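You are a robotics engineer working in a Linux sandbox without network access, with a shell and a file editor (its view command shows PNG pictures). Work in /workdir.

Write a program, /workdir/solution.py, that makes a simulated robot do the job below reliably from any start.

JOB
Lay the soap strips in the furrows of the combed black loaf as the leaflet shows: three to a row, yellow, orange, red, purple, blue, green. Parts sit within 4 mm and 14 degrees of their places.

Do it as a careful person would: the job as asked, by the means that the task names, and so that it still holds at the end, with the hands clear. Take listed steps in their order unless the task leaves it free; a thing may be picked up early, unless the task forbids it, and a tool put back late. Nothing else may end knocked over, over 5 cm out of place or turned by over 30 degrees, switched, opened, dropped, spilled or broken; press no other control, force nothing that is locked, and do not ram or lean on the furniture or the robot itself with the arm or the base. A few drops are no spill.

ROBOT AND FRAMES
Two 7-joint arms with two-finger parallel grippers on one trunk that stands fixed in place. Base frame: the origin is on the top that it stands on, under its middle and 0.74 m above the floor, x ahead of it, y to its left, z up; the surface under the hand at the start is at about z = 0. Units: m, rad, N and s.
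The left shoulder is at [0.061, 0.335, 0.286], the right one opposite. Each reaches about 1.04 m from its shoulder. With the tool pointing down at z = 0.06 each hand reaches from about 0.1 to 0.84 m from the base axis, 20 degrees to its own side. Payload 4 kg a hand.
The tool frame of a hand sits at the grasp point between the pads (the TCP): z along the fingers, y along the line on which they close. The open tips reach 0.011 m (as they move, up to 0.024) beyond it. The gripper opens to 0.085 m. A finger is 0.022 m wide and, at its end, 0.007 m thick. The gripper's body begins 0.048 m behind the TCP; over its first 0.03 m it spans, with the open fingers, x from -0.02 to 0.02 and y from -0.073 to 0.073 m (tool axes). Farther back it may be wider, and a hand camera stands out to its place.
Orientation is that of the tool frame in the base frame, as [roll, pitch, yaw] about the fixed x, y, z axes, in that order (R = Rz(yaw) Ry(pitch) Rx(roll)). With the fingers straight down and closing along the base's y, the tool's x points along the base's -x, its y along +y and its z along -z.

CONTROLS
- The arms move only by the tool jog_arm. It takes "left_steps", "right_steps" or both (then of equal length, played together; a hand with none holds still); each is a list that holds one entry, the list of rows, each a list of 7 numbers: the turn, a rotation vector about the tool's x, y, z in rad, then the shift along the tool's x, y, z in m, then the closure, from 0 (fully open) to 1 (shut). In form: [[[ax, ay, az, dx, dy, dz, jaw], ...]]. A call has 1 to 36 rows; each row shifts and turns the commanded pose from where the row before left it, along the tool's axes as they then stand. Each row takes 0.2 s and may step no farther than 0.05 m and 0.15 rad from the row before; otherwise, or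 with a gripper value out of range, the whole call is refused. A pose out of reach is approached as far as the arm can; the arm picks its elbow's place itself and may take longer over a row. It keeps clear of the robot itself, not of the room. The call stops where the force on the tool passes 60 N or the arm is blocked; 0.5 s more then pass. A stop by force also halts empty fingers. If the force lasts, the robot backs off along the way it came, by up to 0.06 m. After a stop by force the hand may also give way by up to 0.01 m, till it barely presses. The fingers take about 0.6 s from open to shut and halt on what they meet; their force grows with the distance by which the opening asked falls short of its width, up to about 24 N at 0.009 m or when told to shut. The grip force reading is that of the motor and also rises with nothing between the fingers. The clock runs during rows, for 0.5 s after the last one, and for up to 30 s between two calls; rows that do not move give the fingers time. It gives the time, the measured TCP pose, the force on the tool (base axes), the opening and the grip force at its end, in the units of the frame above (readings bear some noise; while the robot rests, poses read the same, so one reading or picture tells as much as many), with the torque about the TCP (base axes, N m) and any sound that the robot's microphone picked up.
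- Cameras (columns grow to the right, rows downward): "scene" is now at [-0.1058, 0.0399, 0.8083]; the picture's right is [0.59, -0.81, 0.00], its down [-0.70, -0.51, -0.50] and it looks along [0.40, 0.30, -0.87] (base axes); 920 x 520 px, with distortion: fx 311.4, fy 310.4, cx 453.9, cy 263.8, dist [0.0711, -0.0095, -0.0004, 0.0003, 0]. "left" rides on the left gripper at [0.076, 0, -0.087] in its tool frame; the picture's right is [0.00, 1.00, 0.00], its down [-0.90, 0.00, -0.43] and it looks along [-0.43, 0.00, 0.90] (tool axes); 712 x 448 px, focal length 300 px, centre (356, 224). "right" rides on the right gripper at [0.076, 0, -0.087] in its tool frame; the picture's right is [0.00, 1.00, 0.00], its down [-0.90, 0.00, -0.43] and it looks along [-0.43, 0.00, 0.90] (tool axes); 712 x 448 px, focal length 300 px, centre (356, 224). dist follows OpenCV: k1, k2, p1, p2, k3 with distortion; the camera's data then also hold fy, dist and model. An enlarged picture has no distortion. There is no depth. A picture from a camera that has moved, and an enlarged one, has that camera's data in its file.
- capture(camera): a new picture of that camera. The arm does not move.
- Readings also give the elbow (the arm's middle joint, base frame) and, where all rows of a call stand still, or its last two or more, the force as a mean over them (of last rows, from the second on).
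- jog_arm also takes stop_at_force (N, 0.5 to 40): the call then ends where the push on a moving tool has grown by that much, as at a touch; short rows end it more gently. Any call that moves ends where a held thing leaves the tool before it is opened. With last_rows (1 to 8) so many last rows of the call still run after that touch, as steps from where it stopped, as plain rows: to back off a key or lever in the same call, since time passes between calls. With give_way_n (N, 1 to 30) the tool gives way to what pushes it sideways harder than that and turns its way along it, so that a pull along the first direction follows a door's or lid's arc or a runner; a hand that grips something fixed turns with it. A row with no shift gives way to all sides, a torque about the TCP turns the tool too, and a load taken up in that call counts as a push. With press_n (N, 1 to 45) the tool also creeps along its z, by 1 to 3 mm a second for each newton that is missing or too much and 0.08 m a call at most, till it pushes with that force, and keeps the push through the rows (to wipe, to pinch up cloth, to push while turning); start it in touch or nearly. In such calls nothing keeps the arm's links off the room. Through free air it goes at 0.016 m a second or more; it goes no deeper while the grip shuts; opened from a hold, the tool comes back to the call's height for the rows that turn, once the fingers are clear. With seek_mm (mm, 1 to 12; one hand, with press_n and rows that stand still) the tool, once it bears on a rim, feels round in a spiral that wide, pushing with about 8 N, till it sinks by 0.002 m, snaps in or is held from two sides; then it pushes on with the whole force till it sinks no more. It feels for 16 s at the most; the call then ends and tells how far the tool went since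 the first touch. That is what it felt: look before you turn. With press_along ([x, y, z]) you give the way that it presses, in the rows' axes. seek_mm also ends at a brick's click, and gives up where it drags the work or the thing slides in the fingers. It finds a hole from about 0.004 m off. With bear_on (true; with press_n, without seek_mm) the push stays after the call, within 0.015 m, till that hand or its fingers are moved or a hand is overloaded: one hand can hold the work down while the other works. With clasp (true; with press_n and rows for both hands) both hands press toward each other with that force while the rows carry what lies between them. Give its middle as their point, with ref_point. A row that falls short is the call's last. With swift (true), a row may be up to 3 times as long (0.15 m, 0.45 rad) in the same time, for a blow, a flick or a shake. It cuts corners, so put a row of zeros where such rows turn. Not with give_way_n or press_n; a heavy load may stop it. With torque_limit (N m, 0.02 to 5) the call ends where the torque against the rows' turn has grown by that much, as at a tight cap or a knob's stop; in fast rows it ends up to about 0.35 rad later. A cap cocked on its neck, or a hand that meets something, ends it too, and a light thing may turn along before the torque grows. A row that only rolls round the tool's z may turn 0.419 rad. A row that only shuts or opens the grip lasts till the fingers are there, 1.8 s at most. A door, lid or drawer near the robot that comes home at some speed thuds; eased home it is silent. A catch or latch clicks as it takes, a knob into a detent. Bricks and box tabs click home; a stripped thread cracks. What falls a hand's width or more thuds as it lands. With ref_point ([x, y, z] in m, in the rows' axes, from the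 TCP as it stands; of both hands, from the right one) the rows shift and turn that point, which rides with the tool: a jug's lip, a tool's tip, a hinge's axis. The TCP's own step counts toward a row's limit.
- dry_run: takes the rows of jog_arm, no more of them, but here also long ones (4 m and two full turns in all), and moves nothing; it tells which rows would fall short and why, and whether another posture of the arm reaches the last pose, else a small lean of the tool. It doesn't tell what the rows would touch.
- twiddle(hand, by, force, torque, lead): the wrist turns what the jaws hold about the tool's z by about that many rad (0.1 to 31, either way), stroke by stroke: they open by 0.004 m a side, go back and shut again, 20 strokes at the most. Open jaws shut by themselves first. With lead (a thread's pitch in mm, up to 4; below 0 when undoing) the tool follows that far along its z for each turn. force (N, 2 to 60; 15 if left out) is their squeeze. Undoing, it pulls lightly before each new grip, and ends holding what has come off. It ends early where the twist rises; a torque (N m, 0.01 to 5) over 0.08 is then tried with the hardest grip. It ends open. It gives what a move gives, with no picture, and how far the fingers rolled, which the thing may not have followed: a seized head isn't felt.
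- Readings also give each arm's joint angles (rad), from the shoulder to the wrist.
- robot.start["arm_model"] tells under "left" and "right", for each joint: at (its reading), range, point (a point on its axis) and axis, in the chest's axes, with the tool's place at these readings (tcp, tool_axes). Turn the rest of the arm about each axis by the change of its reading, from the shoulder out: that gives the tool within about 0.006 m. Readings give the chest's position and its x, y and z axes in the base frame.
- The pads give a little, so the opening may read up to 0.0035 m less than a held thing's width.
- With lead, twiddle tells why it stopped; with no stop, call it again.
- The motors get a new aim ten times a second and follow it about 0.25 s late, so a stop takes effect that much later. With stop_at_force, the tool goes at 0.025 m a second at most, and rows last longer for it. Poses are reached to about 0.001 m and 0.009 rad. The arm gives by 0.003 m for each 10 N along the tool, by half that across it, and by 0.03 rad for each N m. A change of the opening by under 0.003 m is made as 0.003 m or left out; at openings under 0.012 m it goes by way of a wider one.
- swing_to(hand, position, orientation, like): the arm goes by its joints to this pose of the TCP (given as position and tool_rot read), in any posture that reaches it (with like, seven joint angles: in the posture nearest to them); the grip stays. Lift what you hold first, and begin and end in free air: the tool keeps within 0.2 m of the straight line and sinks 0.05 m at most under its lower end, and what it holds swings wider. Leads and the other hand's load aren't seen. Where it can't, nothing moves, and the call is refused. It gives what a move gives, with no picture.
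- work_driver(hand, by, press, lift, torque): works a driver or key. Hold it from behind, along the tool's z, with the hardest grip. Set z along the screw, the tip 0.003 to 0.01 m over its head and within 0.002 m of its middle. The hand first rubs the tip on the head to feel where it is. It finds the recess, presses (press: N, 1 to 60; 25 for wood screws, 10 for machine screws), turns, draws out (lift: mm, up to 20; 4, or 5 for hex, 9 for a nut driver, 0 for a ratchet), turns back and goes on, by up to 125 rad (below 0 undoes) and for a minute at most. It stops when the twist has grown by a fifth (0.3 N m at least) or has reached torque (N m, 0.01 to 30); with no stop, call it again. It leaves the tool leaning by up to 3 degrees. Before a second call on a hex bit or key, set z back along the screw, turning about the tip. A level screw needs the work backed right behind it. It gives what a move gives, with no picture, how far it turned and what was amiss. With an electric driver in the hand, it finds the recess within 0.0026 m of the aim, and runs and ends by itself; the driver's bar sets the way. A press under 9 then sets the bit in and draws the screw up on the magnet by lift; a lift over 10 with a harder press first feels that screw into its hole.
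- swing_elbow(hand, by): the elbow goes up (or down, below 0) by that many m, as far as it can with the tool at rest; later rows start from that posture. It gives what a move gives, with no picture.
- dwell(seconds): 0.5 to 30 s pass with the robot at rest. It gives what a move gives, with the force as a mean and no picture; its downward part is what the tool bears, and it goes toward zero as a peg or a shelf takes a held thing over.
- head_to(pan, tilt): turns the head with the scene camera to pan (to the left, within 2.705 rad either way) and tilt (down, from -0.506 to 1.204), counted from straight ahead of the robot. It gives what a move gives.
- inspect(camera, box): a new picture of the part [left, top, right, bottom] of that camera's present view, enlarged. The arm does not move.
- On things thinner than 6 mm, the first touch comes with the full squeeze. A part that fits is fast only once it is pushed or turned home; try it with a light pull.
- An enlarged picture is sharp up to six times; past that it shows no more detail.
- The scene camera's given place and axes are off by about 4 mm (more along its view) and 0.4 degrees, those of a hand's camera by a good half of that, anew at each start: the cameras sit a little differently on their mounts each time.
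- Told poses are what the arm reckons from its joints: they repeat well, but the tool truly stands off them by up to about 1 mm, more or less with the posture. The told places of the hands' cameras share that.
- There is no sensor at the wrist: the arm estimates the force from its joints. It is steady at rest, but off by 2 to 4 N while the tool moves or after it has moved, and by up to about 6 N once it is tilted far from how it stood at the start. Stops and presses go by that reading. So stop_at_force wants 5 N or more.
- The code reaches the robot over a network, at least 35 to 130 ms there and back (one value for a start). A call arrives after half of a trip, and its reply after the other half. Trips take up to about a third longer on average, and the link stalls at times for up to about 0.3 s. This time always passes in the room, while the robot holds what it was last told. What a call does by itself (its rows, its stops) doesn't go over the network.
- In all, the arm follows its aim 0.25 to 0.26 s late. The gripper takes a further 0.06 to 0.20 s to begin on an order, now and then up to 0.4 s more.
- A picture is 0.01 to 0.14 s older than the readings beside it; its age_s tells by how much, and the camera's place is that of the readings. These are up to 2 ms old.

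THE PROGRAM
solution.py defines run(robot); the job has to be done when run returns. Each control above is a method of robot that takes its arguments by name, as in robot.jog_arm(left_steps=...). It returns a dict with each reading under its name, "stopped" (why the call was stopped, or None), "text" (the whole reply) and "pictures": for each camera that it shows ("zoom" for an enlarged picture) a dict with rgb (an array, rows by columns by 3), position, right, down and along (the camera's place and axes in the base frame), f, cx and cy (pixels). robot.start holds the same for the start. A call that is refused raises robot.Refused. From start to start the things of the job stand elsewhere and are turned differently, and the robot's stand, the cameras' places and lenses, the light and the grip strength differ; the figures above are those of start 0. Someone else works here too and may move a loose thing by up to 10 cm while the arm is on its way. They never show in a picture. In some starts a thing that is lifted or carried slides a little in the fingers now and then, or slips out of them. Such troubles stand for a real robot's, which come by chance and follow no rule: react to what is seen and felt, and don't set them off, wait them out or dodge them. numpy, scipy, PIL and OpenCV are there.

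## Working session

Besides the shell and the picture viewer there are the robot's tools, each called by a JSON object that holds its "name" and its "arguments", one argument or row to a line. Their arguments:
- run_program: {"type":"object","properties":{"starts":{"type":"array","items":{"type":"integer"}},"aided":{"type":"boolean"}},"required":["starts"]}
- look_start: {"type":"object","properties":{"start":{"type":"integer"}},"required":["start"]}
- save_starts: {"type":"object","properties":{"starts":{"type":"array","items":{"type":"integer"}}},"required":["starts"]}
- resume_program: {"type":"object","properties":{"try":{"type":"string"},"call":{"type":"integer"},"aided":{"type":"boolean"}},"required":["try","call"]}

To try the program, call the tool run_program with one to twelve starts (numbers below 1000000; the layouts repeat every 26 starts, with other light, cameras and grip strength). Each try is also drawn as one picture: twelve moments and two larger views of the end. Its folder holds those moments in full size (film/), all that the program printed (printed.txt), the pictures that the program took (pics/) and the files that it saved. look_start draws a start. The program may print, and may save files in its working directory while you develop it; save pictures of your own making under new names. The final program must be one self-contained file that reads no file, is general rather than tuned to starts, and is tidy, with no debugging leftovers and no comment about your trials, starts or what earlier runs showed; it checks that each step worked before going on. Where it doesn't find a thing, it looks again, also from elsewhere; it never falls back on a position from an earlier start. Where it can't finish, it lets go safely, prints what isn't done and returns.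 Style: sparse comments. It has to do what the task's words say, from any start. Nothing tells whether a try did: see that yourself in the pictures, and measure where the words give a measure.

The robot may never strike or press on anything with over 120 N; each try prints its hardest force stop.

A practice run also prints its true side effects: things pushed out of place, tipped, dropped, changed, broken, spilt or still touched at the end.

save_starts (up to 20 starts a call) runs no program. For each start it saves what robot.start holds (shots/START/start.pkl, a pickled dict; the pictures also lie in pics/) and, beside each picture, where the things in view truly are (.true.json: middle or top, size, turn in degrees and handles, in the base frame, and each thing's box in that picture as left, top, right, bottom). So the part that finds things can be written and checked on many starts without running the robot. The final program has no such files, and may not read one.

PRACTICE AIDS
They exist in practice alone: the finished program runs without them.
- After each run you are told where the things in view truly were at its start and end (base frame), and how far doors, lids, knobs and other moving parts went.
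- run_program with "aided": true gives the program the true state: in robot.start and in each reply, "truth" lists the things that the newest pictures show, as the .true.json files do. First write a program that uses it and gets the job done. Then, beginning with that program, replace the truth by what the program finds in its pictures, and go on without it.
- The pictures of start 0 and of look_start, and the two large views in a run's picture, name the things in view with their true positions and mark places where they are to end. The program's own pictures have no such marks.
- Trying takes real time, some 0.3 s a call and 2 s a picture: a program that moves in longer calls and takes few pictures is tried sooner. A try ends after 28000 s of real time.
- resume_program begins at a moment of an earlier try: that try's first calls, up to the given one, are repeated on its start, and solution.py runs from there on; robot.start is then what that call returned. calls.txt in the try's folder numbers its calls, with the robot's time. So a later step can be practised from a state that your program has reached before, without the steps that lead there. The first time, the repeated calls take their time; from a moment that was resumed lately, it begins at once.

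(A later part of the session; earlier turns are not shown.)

```bash
cd /workdir && cat src/c_arm.py && sed -n 1,330p src/d_job.py
```

```text
# ---------------------------------------------------------------- arms

class Arm:
    def __init__(self, robot, side):
        self.robot, self.side = robot, side
        start, model = robot.start, robot.start['arm_model'][side]
        chest = np.eye(4)
        chest[:3] = np.array([*start['chest axes'], start['chest position']]).T
        self.zero, self.pivots = np.array(model['at']), apply(chest, model['point'])
        axes = np.array(model['axis']) @ chest[:3, :3].T
        self.axes = axes / np.linalg.norm(axes, axis=1, keepdims=True)
        self.tool = np.eye(4)
        self.tool[:3, :3] = Rotation.from_matrix(chest[:3, :3] @ np.array(model['tool_axes']).T).as_matrix()
        self.tool[:3, 3] = apply(chest, [model['tcp']])[0]
        self.base = self.pivots[0, :2]
        self.column = Solid(frame(*self.base), 0, 0, 0, 0, 0, 0.29, 0.048)
        self.read(start)
        self.camera = inv(self.pose) @ camera_pose(start['pictures'][side])
        self.opening = min(self.width, SPAN)
        self.mount, self.cast, self.calibrated = np.zeros(6), None, False
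        self.parked, self.held, self.load = False, None, None
        self.asides = []   # where the camera has seen held strips, across the fingers

    def read(self, reply):
        self.pose = frame(*reply[self.side + '_position'], *reply[self.side + '_tool_rot'][::-1])
        self.q = np.array(reply[self.side + '_joint angles'])
        self.width = reply[self.side + '_grip_width']
        return reply

    def forward(self, q):
        """Tool poses, joint points and joint axes for rows of joint angles."""
        R, t = np.tile(np.eye(3), (len(q), 1, 1)), np.zeros((len(q), 3))
        points, axes = [], []
        for pivot, axis, angle in zip(self.pivots, self.axes, (q - self.zero).T[..., None, None]):
            points.append(R @ pivot + t)
            axes.append(R @ axis)
            K = np.cross(np.eye(3), axis)
            R = R @ (np.eye(3) + np.sin(angle) * K + (1 - np.cos(angle)) * K @ K)
            t = points[-1] - R @ pivot
        T = np.tile(np.eye(4), (len(q), 1, 1))
        T[:, :3, :3], T[:, :3, 3] = R, t
        return T @ self.tool, np.stack(points, 1), np.stack(axes, 1)

    def solve(self, poses, seed=None, slack=0.0):
        """Elbow-up joint angles for the poses, and whether they keep off the limits."""
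        if seed is None:
            wrist = poses[:, :2, 3] - 0.31 * poses[:, :2, 2] - self.base
            q = np.tile([0, 0.5, 0, 1.5, 0, 1.1, 0], (len(poses), 1))
            q[:, 0] = np.arctan2(wrist[:, 1], wrist[:, 0]) * self.axes[0, 2]
        else:
            q = np.array(np.broadcast_to(seed, (len(poses), 7)))
        free, miss = [0, 1, 3, 4, 5, 6], np.ones(len(poses))
        for _ in range(20):
            rest = np.flatnonzero(miss > 1e-4)
            if not len(rest):
                break
            T, points, axes = self.forward(q[rest])
            error = np.c_[poses[rest, :3, 3] - T[:, :3, 3],
                          0.3 * turns(poses[rest, :3, :3] @ T[:, :3, :3].swapaxes(1, 2))]
            J = np.concatenate([np.cross(axes, T[:, None, :3, 3] - points), 0.3 * axes], 2)[:, free]
            step = np.linalg.solve(J @ J.swapaxes(1, 2) + 1e-5 * np.eye(6), J @ error[..., None])[..., 0]
            q[np.ix_(rest, free)] += step / np.maximum(1, np.abs(step).max(1, keepdims=True) / 0.6)
            miss[rest] = np.linalg.norm(error, axis=1)
        if seed is None:
            q = (q + np.pi) % (2 * np.pi) - np.pi
        return q, (miss < 1e-3) & ((q + slack > (-2.7, -1, -1, 0.35, -2.0, 0.2, -3.4))
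                                   & (q - slack < (2.7, 1.7, 1, 2.47, 2.0, 1.98, 3.4))).all(1)

    def room(self, poses, solids, opening, load=None, q=None):
        """Clearance of the hand, of a strip in it, and, given joint angles, of the links."""
        points, radii = hand_balls(opening)
        if load is not None:
            points, radii = np.vstack([points, apply(load, SPINE)]), np.r_[radii, np.full(len(SPINE), WIDTH / 2)]
        placed = apply(poses, points)
        least = clearance(placed, radii, solids)
        least[(placed[..., 2] - 1.3 * radii * (radii > WIDTH)).min(1) < 0.0015] = -0.01
        if q is not None:
            least = np.minimum(least, clearance(self.links(q)[:, 2:], 0.052, solids))
        return least

    def links(self, q):
        """Points along the upper arm and the forearm."""
        joints = self.forward(q)[1]
        return np.stack([joints[:, a] + t * (joints[:, b] - joints[:, a])
                         for a, b, ts in ((1, 3, (0, 0.3, 0.6, 0.8)), (3, 5, np.linspace(0, 1, 7))) for t in ts], 1)

    def body(self, radius=0.055):
        shoulder, elbow, wrist = self.forward(self.q[None])[1][0, [1, 3, 5]]
        return [capsule(shoulder, elbow, radius), capsule(elbow, wrist, radius),
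                capsule(wrist, apply(self.pose, [(0, 0, -0.11)])[0], radius),
                Solid(self.pose, -0.025, 0.1, -0.065, 0.065, -0.18, -0.05),
                Solid(self.pose, -0.05, 0.05, -0.03, 0.03, -0.05, 0.03)]

    def effort(self, q, start=None):
        return (np.abs(q - (self.q if start is None else start)) * (1.5, 1.5, 0, 1, 1, 1, 1)).max(-1)

    def swing(self, q0, q1):
        q = np.linspace(q0, q1, 2 + int(np.abs(q1 - q0).max() / 0.006))
        return self.forward(q)[0], q

    def route(self, goal, q_goal, solids):
        """Legs of a free way to the goal: straight up, round by the joints, straight down."""
        opening = max(self.opening, self.width)
        ends = self.room(np.stack([self.pose, goal]), solids, opening, self.held).min()
        inward = np.r_[self.base - self.pose[:2, 3], 0]
        for height, back, tuck in ((0, 0, 0), (0.17, 0, 0), (0.21, 0, 0), (0.19, 0.2, 0), (0.27, 0, 0), (0.27, 0.3, 0),
                                   (0.27, 0, 1), (0.36, 0, 0), (0.36, 0.3, 1), (0.36, 0, 1)):
            a, b = (raised(T, max(0, height - T[2, 3])) for T in (self.pose, goal))
            a = shifted(a, back * inward)
            (qa, qb), solved = self.solve(np.stack([a, b]), np.stack([self.q, q_goal]), np.inf)
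            tucked = [np.array([q[0], 0.15, 0, 1.9, 0, 1.09, q[6]]) for q in (qa, qb)] * tuck
            stops = [qa, *tucked, qb]
            path, q = (np.concatenate(part) for part in zip(*map(self.swing, stops, stops[1:])))
            t = np.linspace(0, 1, len(path))[:, None]
            path = shifted(path, (1 - t) * (a - path[0])[:3, 3] + t * (b - path[-1])[:3, 3])
            path[0], path[-1] = a, b
            some = thinned(path, 0.012, 0.08)
            if not solved.all() or self.room(path[some], solids, opening, self.held, q[some]).min() < 0.018:
                continue
            legs = [line(self.pose, a), path, line(b, goal)]
            if min(self.room(leg[::3], solids, opening, self.held).min() for leg in legs[::2]) >= min(ends - 0.002, 0.006):
                yield [leg for leg in legs if leg is path or len(leg) > 2]

    def rows(self, legs, step, turn):
        jaw = float(np.clip(1 - self.opening / SPAN, 0, 1))
        rows, last = [], self.pose
        for leg in legs:
            for pose in leg[thinned(leg, step, turn)[1:]]:
                change, last = inv(last) @ pose, pose
                rows.append([*map(float, turns(change[:3, :3])), *map(float, change[:3, 3]), jaw])
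            rows.append([0.0] * 6 + [jaw])
        return rows

    def can(self, legs):
        for coarse in (1, 1.5, 2, 3, 5, 8):
            rows = self.rows(legs, 0.04 * coarse, 0.125 * coarse)
            if len(rows) <= 36:
                try:
                    return 'fall short' not in self.robot.dry_run(**{self.side + '_steps': [rows]})['text']
                except self.robot.Refused:
                    break
        return False

    def jog(self, rows, **options):
        self.parked = False
        for i in range(0, len(rows), 36):
            reply = self.read(self.robot.jog_arm(**{self.side + '_steps': [rows[i:i + 36]]}, **options))
            if reply['stopped']:
                raise Trouble(f'{self.side} arm {reply["stopped"]}')
            if self.held is not None and self.width < 0.006:
                raise Trouble(f'the strip has slipped from the {self.side} hand')

    def follow(self, legs, step=0.04, **options):
        self.jog(self.rows(legs, step, 0.125), **options)
        if np.linalg.norm((self.pose - legs[-1][-1])[:3, 3]) > 0.004:
            self.grip(self.opening)
        if np.linalg.norm((self.pose - legs[-1][-1])[:3, 3]) > 0.008:
            raise Trouble(f'{self.side} arm fell short')

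    def move(self, goal, step=0.025, **options):
        self.follow([line(self.pose, goal)], step, **options)

    def settle(self, goal, within=0.0006):
        for _ in range(3):
            if np.abs((self.pose - goal)[:3, 3]).max() < within:
                break
            self.move(goal)

    def grip(self, opening):
        self.opening = opening
        self.jog(self.rows([self.pose[None]] * 2, 1, 1))

    def close_up(self, view, points):
        pixels = view.project(points)
        size = (view.width, view.height)
        return self.view([*(pixels.min(0) - 8).clip(0, size), *(pixels.max(0) + 8).clip(0, size)])

    def view(self, box=None):
        if box is None:
            picture = self.robot.capture(camera=self.side)['pictures'][self.side]
            self.pose = camera_pose(picture) @ inv(self.camera)
        else:
            picture = self.robot.inspect(camera=self.side, box=[int(b) for b in box])['pictures']['zoom']
        view = View(picture, self.pose, self.mount, self.width)
        if self.cast is None:
            self.cast = view.cast()
        view.balance(self.cast)
        return view


# ---------------------------------------------------------------- the job

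def tool_at(tips):
    """Tool poses, fingers down, from frames at the fingertips."""
    return tips @ DOWN @ frame(z=-TIP)


def grip_table(offsets, pitches, rolls):
    """Grips in a strip's frame, the strip as it then sits in the tool, and what each costs."""
    offset, pitch, roll, flip = grid(offsets, deg(pitches), deg(rolls), (0, np.pi))
    z = np.maximum(GRIP_Z, 0.003 + 0.009 * np.sin(abs(pitch)) + (OPEN / 2 + 0.0076) * np.sin(abs(roll)))
    grips, level = (tool_at(frame(offset, 0, z, pitch=pitch, roll=r) @ frame(yaw=flip)) for r in (roll, 0))
    return grips, inv(level), 40 * abs(offset) + 3 * abs(pitch) + 6 * abs(roll)


UPRIGHT_GRIPS = grip_table((0, -0.012, 0.012, -0.023, 0.023), (0,), (0, -5, 5, -10, 10))
LEANING_GRIPS = grip_table((0, -0.016, 0.016, -0.032, 0.032), (-12, 12, -24, 24, -36, 36, -48, 48), (0, -8, 8))
PLAIN_GRIPS = grip_table((0,), (0,), (0,))
END_GRIPS = grip_table((0, -0.03, 0.03), (0, -24, 24, -42, 42), (0,))
RAKE_GRIPS = [np.concatenate(pair) for pair in zip(*(grip_table((-0.033 * s,), (-51 * s,), (0,)) for s in (1, -1)))]

SLOTS = list(itertools.product(range(6), range(3)))


def colour_of(slot):
    return list(COLOURS)[slot[0]]


class Strip:
    def __init__(self, colour, tumbled):
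        self.colour, self.tumbled = colour, tumbled
        self.pose, self.scale, self.whole = None, np.inf, False
        self.stamp, self.checked, self.failures = -1, False, 0


class Job:
    def __init__(self, robot):
        self.robot = robot
        self.arms = [Arm(robot, 'left'), Arm(robot, 'right')]
        self.mould = self.bench = None
        self.strips, self.laid, self.placers = [], set(), []
        self.tumbled = set()   # colours whose latest strip to leave a hand may lie the wrong way up
        self.cells = self.seen = self.weights = None
        self.outlooks, self.pictures = {}, 0
        self.falls, self.steps, self.searches, self.regrips = [], 0, 0, 0

    @property
    def wary(self):
        """Whether a hold that cannot be measured well is still worth a new grip."""
        return self.regrips < 3

    # -- the room

    def fixtures(self):
        solids = MAST + [arm.column for arm in self.arms]
        if self.mould is None:
            return solids + [Solid(frame(), 0.1, 1, -1.2, 1.2, 0, 0.12), Solid(frame(), -1, 1, -0.68, -2, 0, 2)]
        solids += mould_solids(self.mould) + bench_solids(self.bench)
        if self.laid:
            solids.append(Solid(self.mould, -0.043, 0.043, -0.146, 0.146, 0, FLOOR_Z + HEIGHT))
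        return solids

    def solids(self, without=None):
        return self.fixtures() + [strip_solid(s.pose) for s in self.strips if s is not without]

    def seat(self, slot, mould=None):
        return (self.mould if mould is None else mould) @ frame(FURROWS[slot[0]], SEATS[slot[1]], FLOOR_Z, np.pi / 2)

    # -- getting about

    def other(self, arm):
        return self.arms[arm is self.arms[0]]

    def travel(self, arm, goal, q, then=()):
        """Take a hand to the goal, if it can get there and on through the legs in then."""
        if not self.other(arm).parked:
            self.park(self.other(arm))
        return self.go(arm, goal, q, then)

    def go(self, arm, goal, q, then=()):
        for legs in itertools.islice(arm.route(goal, q, self.solids() + self.other(arm).body(0.03)), 5):
            if arm.can(legs + list(then)):
                arm.follow(legs)
                return True
        return False

    def park(self, arm):
        x, out, z, yaw = grid((0.16, 0.26), (0.46, 0.34, 0.22), (0.33, 0.4), deg(np.arange(0, 360, 30)))
        poses = frame(x, arm.base[1] + out * np.sign(arm.base[1]), z, yaw) @ DOWN
        q, ok = arm.solve(poses)
        ok &= arm.room(poses, self.fixtures(), SPAN, q=q) > 0.025
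        order = np.argsort(arm.effort(q) + 0.3 * abs(q[:, 6]) - 8 * out + 99 * ~ok)
        if not any(self.go(arm, poses[i], q[i]) for i in order[:4]):
            with suppress(Trouble):
                arm.move(raised(arm.pose, max(0, 0.26 - arm.pose[2, 3])))
            self.swing(arm, poses[order[0]], q[order[0]])
        arm.parked = True

    def swing(self, arm, pose, q):
        try:
            arm.read(self.robot.swing_to(
                hand=arm.side, position=pose[:3, 3].tolist(), like=q.tolist(),
                orientation=Rotation.from_matrix(pose[:3, :3]).as_euler('xyz').tolist()))
        except self.robot.Refused as refusal:
            raise Trouble(f'{arm.side} arm cannot swing: {refusal}')

    def switch_cost(self, arm):
        return 0.0 if self.other(arm).parked else 2.0

    # -- the mould

    def find_mould(self):
        picture = self.robot.start['pictures']['scene']
        for pan in (0.0, 0.6, -0.6, 0.3, None):
            score, pose = spot_mould(View(picture), (0.42, 0.0), (0.22, 0.75), deg(np.arange(-30, 31, 2)))
            if score > 1.3:
                self.mould = self.bench = pose
                break
            if pan is None:
                raise Trouble('the loaf was not found')
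            for arm in self.arms:
                if not arm.parked:
                    self.park(arm)
            self.robot.head_to(pan=pan, tilt=1.05)
            picture = self.robot.capture(camera='scene')['pictures']['scene']
        corners, self.placers = np.stack([self.seat(slot) for slot in itertools.product((0, 5), (0, 2))]), []
        for arm in sorted(self.arms, key=lambda arm: np.linalg.norm(arm.base - pose[:2, 3])):
            ok = [arm.solve(tool_at(raised(corners @ turn, z)))[1] for turn in (np.eye(4), FLIP) for z in (0.01, 0.1)]
            if np.all(np.reshape(ok, (2, 2, 4)).all(1).any(0)):
                self.placers.append(arm)
        if not self.placers:
            raise Trouble('the loaf is out of reach')
        views = self.calibrate(self.placers[0])
        self.bench = self.mould
        x, y = grid(np.arange(-0.45, 0.31, 0.03), np.arange(-0.57, 0.58, 0.03))
        cells = apply(self.bench, np.c_[x, y, np.full(len(x), 0.012)])
        free = clearance(cells[:, None], 0, self.fixtures()) > 0.008
        self.cells, self.seen = cells[free], np.zeros(free.sum(), bool)
        self.weights = np.where((np.hypot(x, y) < 0.42) & (x < 0.17) & (abs(y) < 0.37), 1, 0.1)[free]
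        for view in views:
            self.take_stock(self.placers[0], view)

    def calibrate(self, arm):
        """Measure the mould and this hand's camera against each other, from several sides."""
        x, y, z, yaw = np.array([(0.0, 0.05, 0.26, -90), (-0.02, -0.08, 0.18, 90), (0.0, -0.05, 0.26, 90),
                                 (0.02, 0.08, 0.18, -90), (-0.04, 0.0, 0.24, 180), (0.04, 0.0, 0.3, 20)]).T
        poses = self.mould @ frame(x, y, z, deg(yaw)) @ DOWN
        q, ok = arm.solve(poses)
        order = [i for i in np.argsort(q[:, 6] * -np.sign(arm.q[6] or 1)) if ok[i]]
        views = [arm.view() for i in order if self.travel(arm, poses[i], q[i])]
        if len(views) < 3:
            raise Trouble(f'the {arm.side} hand cannot look round the loaf')
        arm.cast = np.median([view.cast() for view in views], 0)
        widest = max(views, key=lambda view: view.shows(apply(self.mould, RIM_POINTS)).sum())
        _, rough = spot_mould(widest, self.mould[:2, 3], (0.025, 0.025), heading(self.mould) + deg(np.arange(-3, 4)))
        mould, mount, _, agree = fit_rim(views, rough, np.zeros(6), (0.007, 0.004, 0.002))
        if agree < 0.5:
            raise Trouble('the rim of the mould could not be measured')
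        self.mould, arm.mount, arm.calibrated, arm.asides = mould, mount, True, []
        for view in views:
            view.balance(arm.cast)
        return views

    def check_mould(self, arm, view):
        """The mould's pose as this picture has it; it is looked for anew if it has gone."""
        mould, _, expected, agree = fit_rim([view], self.mould, windows=(0.004 if arm.calibrated else 0.007, 0.002))
        if expected > 80 and agree < 0.2:
            self.refind_mould(arm)
            raise Trouble('the mould was not where it had been')
        return mould

    def refind_mould(self, arm):
        arm.move(raised(arm.pose, max(0, 0.24 - arm.pose[2, 3])))
        for arm in [arm] if arm.held is not None else self.placers:
            for z, yaw in ((0.33, 180), (0.33, 90), (0.33, -90), (0.33, 20)):
                pose = self.mould @ frame(z=z, yaw=deg(yaw)) @ frame(0.04) @ DOWN
                (q,), (ok,) = arm.solve(pose[None])
                if not (ok and self.travel(arm, pose, q)):
                    continue
                view = arm.view()
                _, rough = spot_mould(view, self.mould[:2, 3], (0.12, 0.12), heading(self.mould) + deg(np.arange(-40, 41, 2)))
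                mould, _, expected, agree = fit_rim([view], rough)
                if expected > 100 and agree > 0.6:
                    self.mould, self.outlooks = mould, {}
                    return

    # -- the strips on the bench

    def observe(self, arm):
        view = arm.view()
        self.check_mould(arm, view)
        self.take_stock(arm, view)
        return view

    def take_stock(self, arm, view):
        self.pictures += 1
        screens = self.fixtures() + self.other(arm).body()
        if arm.held is not None:
            screens.append(strip_solid(arm.pose @ arm.held))
        hidden = view.hidden(screens, HEIGHT / 2)
        self.seen |= view.shows(self.cells, screens, 20) & (np.linalg.norm(self.cells - view.eye, axis=1) < 0.55)
        for fit in sorted(find_strips(view, hidden, self.tumbled), key=lambda fit: -fit.shown):
            known = [s for s in self.strips if s.colour == fit.colour and apart(s.pose, fit.pose)[0] < 0.025]
            strip = min(known, key=lambda s: apart(s.pose, fit.pose)[0], default=Strip(fit.colour, fit.colour in self.tumbled))
            if strip.stamp == self.pictures:
                continue
            if not known:
                self.strips.append(strip)
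            strip.stamp = self.pictures
            changed = known and fit.whole and (np.array(apart(strip.pose, fit.pose)) > (0.008, 0.1)).any()
            close = fit.scale < 0.0011 and (fit.whole or strip.failures > 1 and fit.shown > 0.5)
            if changed or close or (fit.whole, -fit.scale) >= (strip.whole, -strip.scale):
                turned = known and np.cos(heading(strip.pose) - heading(fit.pose)) < 0
                strip.pose = fit.pose @ FLIP if turned else fit.pose
                strip.scale, strip.whole, strip.checked = fit.scale, fit.whole, close
        for strip in list(self.strips):
            spine = apply(strip.pose, SPINE)
            if strip.stamp != self.pictures and view.shows(spine).all() and np.linalg.norm(spine[5] - view.eye) < 0.5:
                if not (view.silhouette(apply(strip.pose, SHAPE), 3) & hidden).any():
                    self.forget(strip)

    def forget(self, strip):
        self.strips.remove(strip)
        self.doubt(strip.pose, 0.16)

    def doubt(self, pose, radius):
        self.seen &= np.linalg.norm(self.cells[:, :2] - pose[:2, 3], axis=1) > radius
        self.outlooks = {}

    def outlook(self, arm, points, spacing, heights):
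        """Tool poses round some points, and which of the points the camera would see from each."""
        low, high = points[:, :2].min(0) - 0.1, points[:, :2].max(0) + 0.1
        x, y, z, yaw, pitch = grid(np.arange(low[0], high[0], spacing), np.arange(low[1], high[1], spacing),
                                   heights, deg(np.arange(0, 360, 45)) + heading(self.bench), deg((0, 25, -20)))
        poses = frame(x, y, z, yaw, pitch) @ DOWN @ frame(*-CAMERA[:3, 3])
        local = apply(inv(poses @ CAMERA), points)
        a, b, c = local.transpose(2, 0, 1)
        span = np.linalg.norm(local, axis=-1)
        shown = (abs(a) < c) & (b > -0.64 * c) & (b < 0.06 * c) & (span < np.minimum(0.53, 1.6 * z[:, None]))
        keep = np.flatnonzero(shown.any(1) & (np.hypot(x - arm.base[0], y - arm.base[1]) < 0.85))
        q, ok = arm.solve(poses[keep])
        keep, q = keep[ok], q[ok]
        i, j = np.nonzero(shown[keep])
        eyes = np.c_[x, y, z][keep][i]
        for s in self.fixtures():
            clear = ~s.blocks(eyes, points[j] - eyes, 0.006)
            i, j, eyes = i[clear], j[clear], eyes[clear]
        shown = np.zeros((len(keep), len(points)), bool)
        shown[i, j] = True
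        return SimpleNamespace(arm=arm, poses=poses[keep], q=q, shown=shown, span=span[keep].mean(1))

    def look_from_best(self, outlooks, merits):
        """The picture from the best viewpoint that can be reached; those tried are struck off."""
        merit, which, index = (np.concatenate(part) for part in zip(
            *[(m, np.full(len(m), k), np.arange(len(m))) for k, m in enumerate(merits)]))
        refusals = 0
        for n in np.argsort(-merit)[:150]:
            o, i = outlooks[which[n]], index[n]
            if merit[n] <= 0 or refusals > 10:
                break
            o.shown[i] = False
            if o.arm.room(o.poses[i, None], self.solids(), OPEN, o.arm.held, o.q[i, None])[0] > 0.025:
                o.arm.opening = OPEN if o.arm.held is None else 0.0
                if self.travel(o.arm, o.poses[i], o.q[i]):
                    return self.observe(o.arm)
                refusals += 1
        return None

    def look_at(self, strip, arm):
        points = apply(strip.pose, SHAPE[[0, 8, 16, 24, 4, 12, 20, 28]])
        outlooks = [self.outlook(a, points, 0.045, (0.2, 0.27)) for a in (arm, self.other(arm))]
        jitter = np.random.default_rng(self.pictures)
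        self.look_from_best(outlooks, [
            o.shown.mean(1) ** 8 / (o.arm.effort(o.q) + 15 * o.span + self.switch_cost(o.arm) + 4 * (o.arm is not arm)
                                    + min(strip.failures, 3) * jitter.random(len(o.q))) for o in outlooks])
        strip.failures += not strip.checked

    def missing(self, colour):
        return 3 - sum(colour_of(slot) == colour for slot in self.laid) - sum(s.colour == colour for s in self.strips)

    def look_further(self):
        """Look at a part of the bench that has not been seen; whether there was one."""
        arms = [arm for arm in self.arms if arm.held is not None] or self.arms
        for arm in arms:
            if arm not in self.outlooks:
                self.outlooks[arm] = self.outlook(arm, self.cells, 0.1, (0.28, 0.38))
        outlooks = [self.outlooks[arm] for arm in arms]
        gains = [o.shown @ (self.weights * ~self.seen) for o in outlooks]
        return self.look_from_best(outlooks, [(gain > 0.25) * gain / (2 + o.arm.effort(o.q) + self.switch_cost(o.arm))
                                              for o, gain in zip(outlooks, gains)]) is not None

    def survey(self, enough):
        for _ in range(16):
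            if enough() or not self.look_further():
                break
        return enough()

    # -- choosing what to do

    def grips(self, pose, arms, table, solids, margin=MARGIN):
        """Grips of a table that fit a strip at this pose, cheapest first."""
        options = []
        for arm in arms:
            poses = pose @ table[0]
            q, ok = arm.solve(poses)
            which = np.flatnonzero(ok)
            room = arm.room(poses[which], solids, OPEN, q=q[which]) if len(which) else []
            for i, gap in zip(which, room):
                if gap >= margin:
                    cost = table[2][i] + 200 * max(0, 0.014 - gap) + 0.5 * arm.effort(q[i]) + self.switch_cost(arm)
                    options.append(SimpleNamespace(arm=arm, grip=table[0][i], held=table[1][i], q=q[i], gap=gap,
                                                   cost=cost + 3 * max(0, abs(q[i, 6]) - 2.5) + 3 * max(0, 0.4 - q[i, 5])))
        return sorted(options, key=lambda option: option.cost)

    def way_out(self, option, pose, solids):
        """Find the straight way by which the hand comes to a grip and leaves with the strip."""
        arm, at = option.arm, pose @ option.grip
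        lying = clearance(apply(pose, SPINE)[None], WIDTH / 2, solids)[0]
        back = -at[:3, 2]
        for away in (back, np.array([0, 0, 1.0]), (back + [0, 0, 1]) / 2):
            hover = shifted(at, 0.09 * away)
            (q,), (ok,) = arm.solve(hover[None])
            way = line(at, hover)[::3]
            if (ok and abs(q - option.q).max() < 1 and arm.room(way, solids, OPEN).min() >= MARGIN
                    and clearance(apply(way @ inv(option.grip), SPINE), WIDTH / 2, solids).min() >= min(0.003, lying - 0.0005)):
                option.away, option.hover, option.q_hover = 0.09 * away, hover, q
                return True
        return False
```

```bash
cd /workdir && sed -n 330,925p src/d_job.py | head -c 29500
```

```text
    def options(self, strip, lay=True, tables=(UPRIGHT_GRIPS, LEANING_GRIPS), arms=None):
        """Workable grips on a strip, cheapest first; those marked direct can lay it at once."""
        solids = self.solids(without=strip)
        for table in tables:
            options = self.grips(strip.pose, arms or self.arms, table, solids)
            for option in options:
                option.level = lay and option.grip[2, 2] < -0.9999
                option.direct = option.level and option.arm in self.placers
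                option.cost += 6 * (not option.direct) + 2 * strip.failures
            jitter = np.random.default_rng(strip.failures).random(len(options)) * 2 * min(strip.failures, 4)
            for i in np.argsort([option.cost for option in options] + jitter)[:60]:
                if self.way_out(options[i], strip.pose, solids):
                    yield options[i]

    def can_grip(self, pose, arms, table, solids, margin):
        return any(self.way_out(option, pose, solids) for option in self.grips(pose, arms, table, solids, margin)[:6])

    # -- handling a strip

    def screened(self, strip, tool):
        eye = (tool @ CAMERA)[:3, 3]
        return any(s.blocks(eye, apply(strip.pose, SHAPE) - eye, 0.005).any() for s in self.fixtures())

    def lower(self, arm, goal, away, guarded):
        """Go down a straight way, feeling for contact over the last part."""
        if guarded < away[2]:
            arm.move(shifted(goal, away * guarded / away[2]))
        arm.move(goal, 0.01, stop_at_force=10)

    def close_on(self, arm, strip, held):
        arm.grip(0.0)
        if not 0.0105 < arm.width < 0.018:
            raise Trouble(f'the fingers found no {strip.colour} strip between them')
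        arm.held, arm.load = held if held[0, 0] > 0 else held @ FLIP, strip

    def release(self, arm, opening, away):
        arm.held = None
        self.tumbled = self.tumbled - {arm.load.colour} | ({arm.load.colour} if arm.load.tumbled else set())
        arm.grip(opening)
        arm.move(shifted(arm.pose, away))

    def pick(self, strip, lay=True, **which):
        """Take up a strip. Returns the grip used, or None if things have to be planned anew."""
        for option in itertools.islice(self.options(strip, lay, **which), 14):
            arm, screened = option.arm, self.screened(strip, option.hover)
            if screened and not strip.checked:
                return self.look_at(strip, arm)
            arm.opening = OPEN
            if self.travel(arm, option.hover, option.q_hover, [line(option.hover, strip.pose @ option.grip)]):
                break
        else:
            strip.failures += not lay
            return self.drag(strip) if lay else None
        planned, view = strip.pose, self.observe(arm)
        if strip not in self.strips or (np.array(apart(planned, strip.pose)) > (0.006, 0.09)).any():
            return None
        if not strip.checked:
            return self.look_at(strip, arm)
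        option.posture = None
        if strip.tumbled and option.level and not screened:
            option.posture = posture(arm.close_up(view, apply(strip.pose, SHAPE)), strip.colour, strip.pose)
        goal, solids = strip.pose @ option.grip, self.solids(without=strip)
        gap = arm.room(line(goal, shifted(goal, option.away))[::3], solids, OPEN).min()
        strip.failures += 1
        if gap < MARGIN - 0.001:
            return None
        for other in self.strips:
            other.checked = False
        if gap < 0.012:
            arm.move(shifted(goal, option.away))
        self.lower(arm, goal, option.away, 0.02 if gap > 0.012 else 0.07)
        arm.settle(goal, 0.0008)
        self.close_on(arm, strip, option.held)
        self.strips.remove(strip)
        option.width = arm.width
        if arm.width > 0.0138:
            strip.tumbled = True
        elif option.posture and option.posture.upright:
            strip.tumbled = False
        option.direct = option.direct and not strip.tumbled and self.measure_hold(arm)
        arm.move(shifted(arm.pose, option.away))
        return option

    def measure_hold(self, arm):
        """Measure how the strip sits in the fingers, still on the bench; whether it can be laid so."""
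        view, lying = arm.view(), arm.pose @ arm.held
        lying[2, 3] = 0
        mask = view.mask(arm.load.colour) & view.silhouette(apply(lying, SHAPE * (1.2, 1.4, 1)))
        front, rear = strip_ends(view, arm.load.colour, lying)
        if mask.sum() < 300 or not abs(front - rear) < 0.003:
            return not self.wary
        fit = fit_strip([Outline(view, mask, np.zeros_like(mask), lying)], lying)
        arm.asides.append((inv(lying) @ fit.pose)[1, 3])
        arm.held = inv(arm.pose) @ lying @ frame((front + rear) / 2, np.median(arm.asides))
        return True

    def check_hold(self, arm, view, width):
        """Follow a slide of the strip along the fingers; whether it is still held well enough to lay."""
        along = slide(view, arm.load.colour, arm.pose @ arm.held)
        if abs(along) > 0.0012:
            arm.held = arm.held @ frame(along)
        return abs(arm.width - width) < 0.0006 and not (self.wary and np.isnan(along))

    def turn_over(self, option):
        """Give the held strip a quarter turn toward upright, and put it down."""
        arm = option.arm
        taker = self.hand_over(arm, np.sign(option.posture.top @ (arm.pose @ arm.held)[:3, 1]))
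        taker.load.tumbled = not (option.posture.on_side and 0.014 < option.width < 0.0151)
        self.set_down(taker)

    def hand_over(self, arm, side):
        """Pass the held strip to the other hand, which comes at it from this side (+1 or -1 along its y)."""
        taker, solids = self.other(arm), self.solids()
        turned = arm.held @ frame(z=WIDTH / 2, roll=-side * np.pi / 2) @ frame(z=-HEIGHT / 2)
        spots = self.cells[self.weights == 1][::3]
        spots = spots[clearance(spots[:, None], 0, mould_solids(self.mould), 0.1) > 0.08]
        spot, z, yaw, lean = grid(np.arange(len(spots)), (0.1, 0.17, 0.24), deg(np.arange(0, 360, 30)), deg((30, 45, 60)))
        gives = frame(*spots[spot, :2].T, z, yaw, roll=side * lean) @ inv(arm.held)
        q, ok = arm.solve(gives)
        gives, q, z = gives[ok], q[ok], z[ok]
        gripped = inv(arm.held)[0, 3]
        grip = tool_at(frame(gripped - np.copysign(0.03, gripped), 0, 0.005, np.array([0, np.pi])))
        takes = ((gives @ turned)[:, None] @ grip).reshape(-1, 4, 4)
        back = frame(z=-0.09)
        q_take, ok = taker.solve(takes @ back)
        q, z = np.repeat(q, 2, 0), np.repeat(z, 2)
        strain = sum(np.maximum(0, np.abs(a[:, 3:] - (1.4, 0, 1.1, 0)) - (0.8, 1.5, 0.6, 2.4)).sum(1) for a in (q, q_take))
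        between = np.linalg.norm(arm.links(q)[:, None] - taker.links(q_take)[:, :, None], axis=-1).min((1, 2))
        ok &= between > 0.22
        order = np.flatnonzero(ok)[np.argsort((8 * strain + 8 * z - 10 * between + 0.3 * arm.effort(q))[ok])]
        tries = 0
        for i in order[:300]:
            give, take = gives[i // 2], takes[i]
            ways = [(a, np.stack([T, T @ back]), *a.solve(np.stack([T, T @ back]), seed))
                    for a, T, seed in ((arm, give, q[i]), (taker, take, q_take[i]))]
            if not all(ok.all() and a.room(poses, solids, OPEN, q=joints).min() > 0.025 for a, poses, joints, ok in ways):
                continue
            tries += 1
            taker.opening = OPEN
            if tries > 6:
                break
            if (self.travel(arm, give, q[i], [line(give, give @ back)])
                    and self.go(taker, take @ back, q_take[i], [line(take @ back, take)])):
                take = arm.pose @ turned @ grip[i % 2]
                taker.move(take, 0.015)
                taker.settle(take)
                self.close_on(taker, arm.load, inv(taker.pose) @ arm.pose @ turned)
                self.release(arm, OPEN, -0.09 * arm.pose[:3, 2])
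                return taker
        raise Trouble('the hands cannot meet')

    def lay(self, option, slot):
        """Carry the held strip in from the bare side to its seat. Returns False if it has to be gripped anew."""
        arm = option.arm
        tips = FLOOR_Z + HEIGHT + 0.0011 if slot[0] else RIM_Z + 0.0025

        def way_in(mould, turn, out):
            aim = self.seat(slot, mould) @ turn @ inv(arm.held)
            goal = tool_at(frame(*aim[:2, 3], tips, heading(aim @ DOWN)))
            above = raised(goal, FLOOR_Z + 0.02 - tips)
            return shifted(above, -(FURROWS[slot[0]] + out) * mould[:3, 0] + (0, 0, 0.004)), above, goal

        ways, outs = (np.eye(4), FLIP) * 3, np.repeat((0.08, 0.06, 0.04), 2)
        gates = np.stack([way_in(self.mould, turn, out)[0] for turn, out in zip(ways, outs)])
        q, ok = arm.solve(gates)
        for i in np.argsort(arm.effort(q) + 2 * (abs(q[:, 6]) > 2.6) - 40 * outs):
            gate, above, goal = way_in(self.mould, ways[i], outs[i])
            if ok[i] and self.travel(arm, gate, q[i], [line(gate, above), line(above, goal)]):
                break
        else:
            return False
        view = arm.view()
        mould = self.check_mould(arm, view)
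        if self.wary and apart(self.seat(slot, mould), self.seat(slot))[0] > 0.0025:
            arm.calibrated = False
        if not (arm.calibrated and self.check_hold(arm, view, option.width)):
            return False
        _, above, goal = way_in(mould, ways[i], outs[i])
        arm.follow([line(arm.pose, above), line(above, goal)], 0.025)
        if not self.check_hold(arm, arm.view(), option.width):
            arm.follow([line(arm.pose, above), line(above, gate)], 0.02)
            return False
        arm.settle(way_in(mould, ways[i], outs[i])[2], 0.0005)
        self.release(arm, LOOSE, [0, 0, 0.085] + (arm.pose @ arm.held - arm.pose)[:3, 3] * (1, 1, 0) - 0.028 * arm.pose[:3, 0])
        if not self.seat_well(arm, slot, self.seat(slot, mould)):
            self.tidy_loaf()
        return True

    def spots(self, arm, solids, fussy):
        """Free places for the held strip, with the way down to them; if fussy, only those good to lay it from."""
        cell, yaw = grid(np.flatnonzero(self.seen), deg(np.arange(0, 360, 30)))
        spots = frame(*self.cells[cell, :2].T, 0, yaw)
        free = clearance(apply(spots, SPINE), 0, solids, 0.04)
        unknown = np.linalg.norm(self.cells[:, None] - self.cells[~self.seen], axis=-1).min(1, initial=1)
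        keep = (free > 0.022) & (unknown[cell] > 0.05) & ((self.weights[cell] > 0.5) | (not fussy))
        spots, free, grip = spots[keep], free[keep], inv(arm.held)
        q, ok = arm.solve(spots @ grip)
        cost = 0.5 * arm.effort(q) + 3 * np.linalg.norm(spots[:, :2, 3] - self.mould[:2, 3], axis=1) - 60 * free
        for i in np.flatnonzero(ok)[np.argsort(cost[ok])][:250]:
            way = SimpleNamespace(arm=arm, grip=grip, q=q[i], goal=raised(spots[i] @ grip, 0.001))
            if arm.room(spots[i, None] @ grip, solids, OPEN, q=q[i, None])[0] < 0.008:
                continue
            grips = self.grips(spots[i], self.placers, PLAIN_GRIPS, solids, 0.012) if fussy else ()
            if (not fussy or any(abs(o.q[6]) < 2.7 and o.q[5] > 0.35 for o in grips)) and self.way_out(way, spots[i], solids):
                yield way

    def set_down(self, arm, keep_clear=()):
        """Put the held strip on a free spot of the bench."""
        for fussy in (True, True, True, False, False):
            for way in itertools.islice(self.spots(arm, self.solids() + list(keep_clear), fussy), 6):
                if self.travel(arm, way.hover, way.q_hover, [line(way.hover, way.goal)]):
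                    self.lower(arm, way.goal, way.away, 0.02)
                    self.release(arm, OPEN, way.away)
                    self.observe(arm)
                    return
            if not self.look_further() and not fussy:
                self.park(arm)
        raise Trouble('there is no free spot to put a strip down')

    def drags(self, strip):
        """Straight drags, fingertips on the strip, to where it can be gripped; the best first."""
        fixtures, others = self.fixtures(), [s for s in self.strips if s is not strip]
        along = np.add.outer((90, -90), (0, -2, 2, -4.5, 4.5, -8, 8)).ravel()
        angles = np.r_[heading(self.bench) + deg(np.r_[along, np.arange(0, 360, 30)]), heading(strip.pose) + np.array([0, np.pi])]
        steps = np.arange(0, 0.3, 0.02)
        yaw, lean, at, aside = grid(deg(np.arange(0, 360, 30)) + heading(self.bench), deg((0, -2.5, 4, 7, 15, 25, -15)),
                                    (0, -0.022, 0.022), (0, -0.004, 0.004))
        touch = apply(strip.pose, np.c_[at, aside, np.full(len(at), HEIGHT - 0.003)])
        hands = tool_at(frame(*touch.T, yaw, lean))
        room = self.arms[0].room(hands, fixtures, 0.0)
        elbowing = np.maximum(0, 0.004 - self.arms[0].room(hands, [strip_solid(s.pose) for s in others], 0.0))
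        bother = 3 * abs(lean) + 15 * abs(at) + 100 * abs(aside) + 600 * elbowing
        margin = np.clip(room.max() - 0.001, 0.0015, MARGIN)
        plans = []
        for angle in angles:
            moves = steps[:, None] * [np.cos(angle), np.sin(angle), 0]
            poses = shifted(np.tile(strip.pose, (len(steps), 1, 1)), moves)
            spines = apply(poses, SPINE)
            free = clearance(spines, WIDTH / 2, fixtures)
            gaps = {s: clearance(spines, 0, [strip_solid(s.pose)]) - WIDTH / 2 for s in others}
            alive, least = np.flatnonzero(room > margin), room.copy()
            for k, move in list(enumerate(moves))[1:]:
                if free[k] < min(0.004, free[0] - 0.0005) or not len(alive):
                    break
                least[alive] = np.minimum(least[alive], self.arms[0].room(shifted(hands[alive], move), fixtures, 0.0))
                alive = alive[least[alive] > margin]
                if not len(alive):
                    break
                blockers = [s for s in others if gaps[s][:k + 1].min() < min(0.012, gaps[s][0] - 0.001)]
                costs = bother[alive] + 400 * np.maximum(0, 0.012 - least[alive])
                plan = dict(move=move, goal=poses[k], blockers=blockers, hands=hands[alive[np.argsort(costs)]],
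                            lane=[strip_solid(T) for T in poses[:k + 1]])
                plans.append(SimpleNamespace(**plan, final=True, cost=8 * steps[k] + 4 * len(blockers) + costs.min()))
                if k == 1:
                    eased = self.arms[0].room(shifted(hands, move), fixtures, 0.0).max()
                    if eased > room.max() + 0.001:
                        plans.append(SimpleNamespace(**plan, final=False, cost=100 - 1000 * eased + 4 * len(blockers)))
        for plan in sorted(plans, key=lambda plan: plan.cost):
            solids = fixtures + [strip_solid(s.pose) for s in others if s not in plan.blockers]
            if plan.final and not self.can_grip(plan.goal, self.arms, END_GRIPS, solids, 0.009):
                continue
            for arm in sorted(self.arms, key=lambda arm: (not arm.calibrated, self.switch_cost(arm))):
                stops = [raised(plan.hands, 0.13), plan.hands, shifted(plan.hands, plan.move), raised(shifted(plan.hands, plan.move), 0.13)]
                q, ok = arm.solve(stops[0])
                for stop in stops[1:]:
                    ok &= arm.solve(stop, q)[1]
                for i in np.flatnonzero(ok)[:2]:
                    legs = [line(a[i], b[i]) for a, b in zip(stops, stops[1:])]
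                    if arm.room(np.concatenate(legs[::2])[::3], fixtures, 0.0).min() > margin:
                        yield SimpleNamespace(**vars(plan), arm=arm, q=q[i], legs=legs)

    def drag(self, strip):
        """Draw a strip out of a spot that is too tight for the fingers."""
        for plan in itertools.islice(self.drags(strip), 40):
            arm = plan.arm
            if plan.blockers:
                if not any(self.options(plan.blockers[0])):
                    continue
                option = self.pick(plan.blockers[0], lay=False)
                return option and self.set_down(option.arm, plan.lane)
            if not strip.checked:
                return self.look_at(strip, arm)
            arm.opening = 0.0
            if self.travel(arm, plan.legs[0][0], plan.q, plan.legs):
                break
        else:
            return self.rake(strip)
        planned = strip.pose
        self.observe(arm)
        if strip in self.strips and apart(planned, strip.pose)[0] < 0.003:
            self.stroke(arm, plan.legs[0][-1], plan.move, 0.13)
            strip.pose, strip.checked, strip.whole = plan.goal, False, False
            self.observe(arm)

    def stroke(self, arm, touch, move, height):
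        """Press the shut fingertips on a strip, draw it along slowly and go up again."""
        self.lower(arm, raised(touch, 0.007), np.array([0, 0, height - 0.007]), 0.7 * height)
        arm.follow([line(arm.pose, touch), line(touch, shifted(touch, move))], 0.003, stop_at_force=35)
        arm.move(raised(shifted(touch, move), height), 0.02)

    def rakes(self, strip, arm, held):
        """Ways to hook a strip from behind with a held one: in, back and out again."""
        solids = self.solids(without=strip)
        reach, steep = grid(np.arange(0.017, -0.035, -0.003), deg((47, 51, 55, 59)))
        lying = strip.pose if strip.pose[:3, 1] @ self.bench[:3, 0] > 0 else strip.pose @ FLIP
        low = lying @ frame(0, reach, 0.003, np.pi / 2, steep) @ frame(-LENGTH / 2) @ inv(held)
        high = raised(low[steep == steep.max()], 0.047)
        room, gate = arm.room(low, solids, WIDTH, held), high[np.argmax(arm.room(high, solids, WIDTH, held))]
        first = np.argmax(room - (reach < reach[0]))
        for last in np.flatnonzero((room > 0.005) & (reach < 0) & ((inv(self.bench) @ lying)[0, 3] > 0.1))[::-1]:
            stops = np.stack([raised(gate, 0.07), gate, low[first], low[last], gate, raised(gate, 0.07)])
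            legs = [line(a, b) for a, b in zip(stops, stops[1:])]
            q, ok = arm.solve(stops)
            if ok.all() and arm.room(np.concatenate(legs), solids, WIDTH, held).min() > 0.004:
                yield legs, q[0]

    def rake(self, strip):
        """Draw a strip out from under the leaflet's ledge, with another strip for a longer finger."""
        held = next(held for held in RAKE_GRIPS[1] if held[0, 0] > 0 and held[0, 3] > 0)
        which = dict(tables=[RAKE_GRIPS], arms=[arm for arm in self.arms if any(self.rakes(strip, arm, held))])
        helpers = {s: next((o.cost for o in self.options(s, **which)), np.inf)
                   for s in self.strips if s is not strip and which['arms']}
        if min(helpers.values(), default=np.inf) == np.inf:
            strip.failures += 1
            self.look_at(strip, self.placers[0])
            raise Trouble(f'a {strip.colour} strip lies out of reach')
        if strip.scale > 0.0011 or not strip.whole and not strip.failures:
            return self.look_at(strip, which['arms'][0])
        option = self.pick(min(helpers, key=helpers.get), lay=False, **which)
        if not option:
            return
        arm = option.arm
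        for legs, q in itertools.islice(self.rakes(strip, arm, arm.held), 4):
            if self.travel(arm, legs[0][0], q, legs):
                arm.follow(legs, 0.005, stop_at_force=10)
                strip.checked = strip.whole = False
                break
        strip.failures += 1
        self.set_down(arm)
        self.look_at(strip, arm)

    # -- the strips on the loaf

    def hover_over(self, pose):
        """Bring a hand over a strip on the loaf, ready to look at it, press on it or grip it."""
        hovers = tool_at(frame(*pose[:2, 3], pose[2, 3] + 0.1, heading(pose) + np.array([0, np.pi]))) @ frame(-0.028)
        for arm in sorted(self.placers, key=lambda arm: (not arm.calibrated, self.switch_cost(arm))):
            q, ok = arm.solve(hovers)
            for i in np.argsort(arm.effort(q)):
                arm.opening = NARROW
                if ok[i] and self.travel(arm, hovers[i], q[i], [line(hovers[i], hovers[i] @ frame(0.028, 0, 0.09))]):
                    return arm
        raise Trouble('a strip on the loaf is out of reach')

    def shove(self, arm, pose, move):
        arm.grip(0.0)
        self.stroke(arm, tool_at(frame(*pose[:2, 3], pose[2, 3] + HEIGHT - 0.003, heading(arm.pose @ DOWN))), move, 0.085)
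        arm.opening = NARROW
        arm.move(arm.pose @ frame(-0.028))

    def seat_well(self, arm, slot, seat):
        """With a hand over it: see that a strip lies upright in its seat, and draw it along the furrow if need be."""
        seat, colour = seat if seat[:3, 0] @ arm.pose[:3, 0] > 0 else seat @ FLIP, colour_of(slot)
        self.laid.discard(slot)
        for nudges in range(3):
            view = arm.view()
            self.check_mould(arm, view)
            if not covers(view, colour, seat):
                return False
            ends = strip_ends(view, colour, seat)
            off = ends.mean() if abs(ends[0] - ends[1]) < 0.003 else min(ends[np.isfinite(ends)], key=abs, default=0)
            lying = seat @ frame(off)
            lies = posture(arm.close_up(view, apply(lying, SHAPE)), colour, lying)
            if lies.rolled or abs(lies.aside) > 0.0028:
                return False
            if abs(off) < 0.0028 or nudges == 2:
                self.laid.add(slot)
                return True
            self.shove(arm, lying, -off * seat[:3, 0])

    def overlook(self):
        """Two pictures of the whole loaf, taken well apart."""
        points = apply(self.mould, rectangle((0.06, 0.15), 0.114))
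        outlooks = [self.outlook(arm, points, 0.05, (0.32, 0.38)) for arm in self.placers if arm.calibrated] or \
                   [self.outlook(self.placers[0], points, 0.05, (0.32, 0.38))]
        views = []
        for _ in range(2):
            spread = [np.all([abs(((o.poses @ CAMERA)[:, :3, 3] - v.eye) @ self.mould[:3, 0]) > 0.09 for v in views], 0)
                      for o in outlooks]
            views.append(self.look_from_best(outlooks, [
                o.shown.all(1) * far / (o.arm.effort(o.q) + 15 * o.span + 3 * self.switch_cost(o.arm))
                for o, far in zip(outlooks, spread)]))
            if views[-1] is None:
                raise Trouble('the loaf cannot be looked over')
        return views

    def astray(self, views, colour):
        return find_astray(views, colour, self.mould, [self.seat(slot) for slot in self.laid if colour_of(slot) == colour])

    def tidy_loaf(self):
        """Check the strips that were laid, and deal with any that lies astray on the loaf."""
        for attempt in range(8):
            views = self.overlook()
            self.laid = {slot for slot in self.laid if any(covers(v, colour_of(slot), self.seat(slot)) for v in views)}
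            for colour in (c for c in COLOURS if self.missing(c) > 0):
                pose = self.astray(views, colour)
                if pose is not None:
                    break
            else:
                return
            arm = self.hover_over(pose)
            closer = self.astray(views + [arm.view()], colour)
            self.mend(arm, colour, pose if closer is None else closer, attempt)

    def mend(self, arm, colour, pose, attempt):
        """Seat a stray strip if it lies well in its own furrow; else take it off, prying it free first if need be."""
        u, v, z = (inv(self.mould) @ pose)[:3, 3]
        row = np.argmin(np.abs(np.array(FURROWS) - u))
        if abs(u - FURROWS[row]) < 0.005 and z < FLOOR_Z + 0.006 and apart(pose, self.seat((row, 0)))[1] < 0.06:
            pose = self.mould @ frame(u, v, FLOOR_Z, np.pi / 2)
            own = [slot for slot in set(SLOTS) - self.laid if slot[0] == row and colour_of(slot) == colour]
            slot = min(own, key=lambda slot: abs(SEATS[slot[1]] - v), default=None)
            if slot and abs(SEATS[slot[1]] - v) > 0.01 and attempt < 2:
                return self.shove(arm, pose, (self.seat(slot) - pose)[:3, 3])
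            if slot and self.seat_well(arm, slot, self.seat(slot)):
                return
        if attempt % 3 == 2 or not self.retrieve(arm, Strip(colour, True), pose):
            taken = {row} | {slot[0] for slot in self.laid if abs(SEATS[slot[1]] - v) < 0.08}
            self.pry(arm, pose, np.mean([FURROWS[r] for r in range(6) if r not in taken] or u - 0.015) - u)

    def pry(self, arm, pose, across):
        """Roll a strip across the ridges with an edge of the shut fingertips, set into the groove behind it."""
        way = pose[:3, 1] * np.sign(across * pose[:3, 1] @ self.mould[:3, 0])
        nose = frame(*pose[:3, 3] - PRY.behind * way + (0, 0, 0.018), np.arctan2(way[1], way[0]), PRY.lean)
        touches = tool_at(nose @ frame(-0.006, 0, -0.005, np.array([0, np.pi])))
        q, ok = arm.solve(raised(touches, 0.05))
        for i in np.argsort(arm.effort(q)):
            arm.opening = 0.0
            if ok[i] and self.travel(arm, raised(touches[i], 0.05), q[i], [line(raised(touches[i], 0.05), touches[i])]):
                break
        else:
            raise Trouble('a strip on the loaf is out of reach')
        arm.move(raised(touches[i], 0.007))
        arm.settle(raised(touches[i], 0.007))
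        with suppress(Trouble):
            arm.move(raised(touches[i], -0.003), 0.0015, stop_at_force=6)
        log('    touch', (arm.pose - touches[i])[:3, 3] * 1000)
        with suppress(Trouble):
            arm.move(shifted(arm.pose, np.clip(abs(across), 0.015, 0.03) * way - (0, 0, PRY.sink)), 0.002, stop_at_force=25)
        log('    end', (arm.pose - touches[i])[:3, 3] * 1000)
        arm.move(raised(arm.pose, 0.06), 0.015)

    def retrieve(self, arm, strip, pose):
        """Take a strip off the loaf to the bench; whether the fingers had room for that."""
        arm.move(tool_at(frame(*pose[:2, 3], pose[2, 3] + 0.09, heading(arm.pose @ DOWN))))
        solids = loaf_solids(self.mould) + bench_solids(self.bench) + [
            capsule(*apply(self.seat(slot), SPINE[[0, -1]] * (1, 1, 1.1)), WIDTH / 2) for slot in self.laid]
        offset, z = grid((0, -0.015, 0.015, -0.03, 0.03), (GRIP_Z, 0.0075, 0.009))
        goals = tool_at(frame(*apply(pose, np.c_[offset, 0 * z, z]).T, heading(arm.pose @ DOWN)))
        room = arm.room(goals, solids, NARROW)
        best = np.argmax(room.clip(max=0.002) - 0.02 * abs(offset) - 0.4 * z)
        if room[best] < -0.001:
            return False
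        try:
            self.lower(arm, goals[best], np.array([0, 0, 0.09]), 0.03)
            arm.settle(goals[best], 0.0008)
        except Trouble:
            arm.move(raised(arm.pose, 0.001))
        try:
            self.close_on(arm, strip, inv(arm.pose) @ pose)
        except Trouble:
            arm.grip(NARROW)
        arm.move(raised(arm.pose, 0.08), 0.015)
        if arm.held is not None:
            self.set_down(arm)
        return True

    # -- the whole job

    def recover(self):
        """After trouble: draw the hands back, put down what they hold, and find what has fallen."""
        reply = self.robot.dwell(seconds=0.5)
        busy = [arm for arm in self.arms if not arm.parked or arm.held is not None]
        for arm in busy:
            arm.read(reply)
            if arm.held is not None and (arm.width < 0.006 or arm.pose[2, 3] < 0.06):
                self.tumbled.add(arm.load.colour)
                self.falls.append((arm.load.colour, arm.pose))
                arm.held = None
        for arm in sorted(busy, key=lambda arm: arm.held is not None):
            if arm.held is None and 0.005 < arm.width < NARROW:
                arm.grip(NARROW + 0.003)
            if arm.pose[2, 3] < 0.17 or len(busy) > 1:
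                arm.move(shifted(arm.pose, -0.08 * arm.pose[:3, 2]), 0.015)
        if self.cells is None:
            return
        for arm in busy:
            if arm.held is not None:
                self.set_down(arm)
        if busy and not busy[0].parked:
            self.observe(busy[0])

    def find_fallen(self):
        while self.falls:
            colour, where = self.falls.pop()
            if self.missing(colour) > 0:
                self.doubt(where, 0.25)
            if clearance(where[None, None, :3, 3] * (1, 1, 0), 0, mould_solids(self.mould), 0.1)[0] < 0.06:
                self.tidy_loaf()
            self.survey(lambda: self.missing(colour) <= 0)

    def attempt(self, step, *args):
        """Do a step; if it fails, get back to a safe state. Returns whether it ran through."""
        try:
            step(*args)
            return True
        except Exception as trouble:
            print(trouble)
        for _ in range(4):
            try:
                self.recover()
                break
            except Exception as trouble:
                print(trouble)
        return False

    def search(self, colour):
        def enough():
            return any(s.colour == colour for s in self.strips)
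        if not self.survey(enough):
            self.tidy_loaf()
        if not enough() and self.missing(colour) > 0:
            self.seen[:], self.outlooks = False, {}
        return self.survey(enough) if self.missing(colour) > 0 else enough()

    def advance(self, slot):
        """One step toward filling a slot."""
        self.find_fallen()
        for strip in [s for s in self.strips if s.failures > 6]:
            self.forget(strip)
        if slot
```

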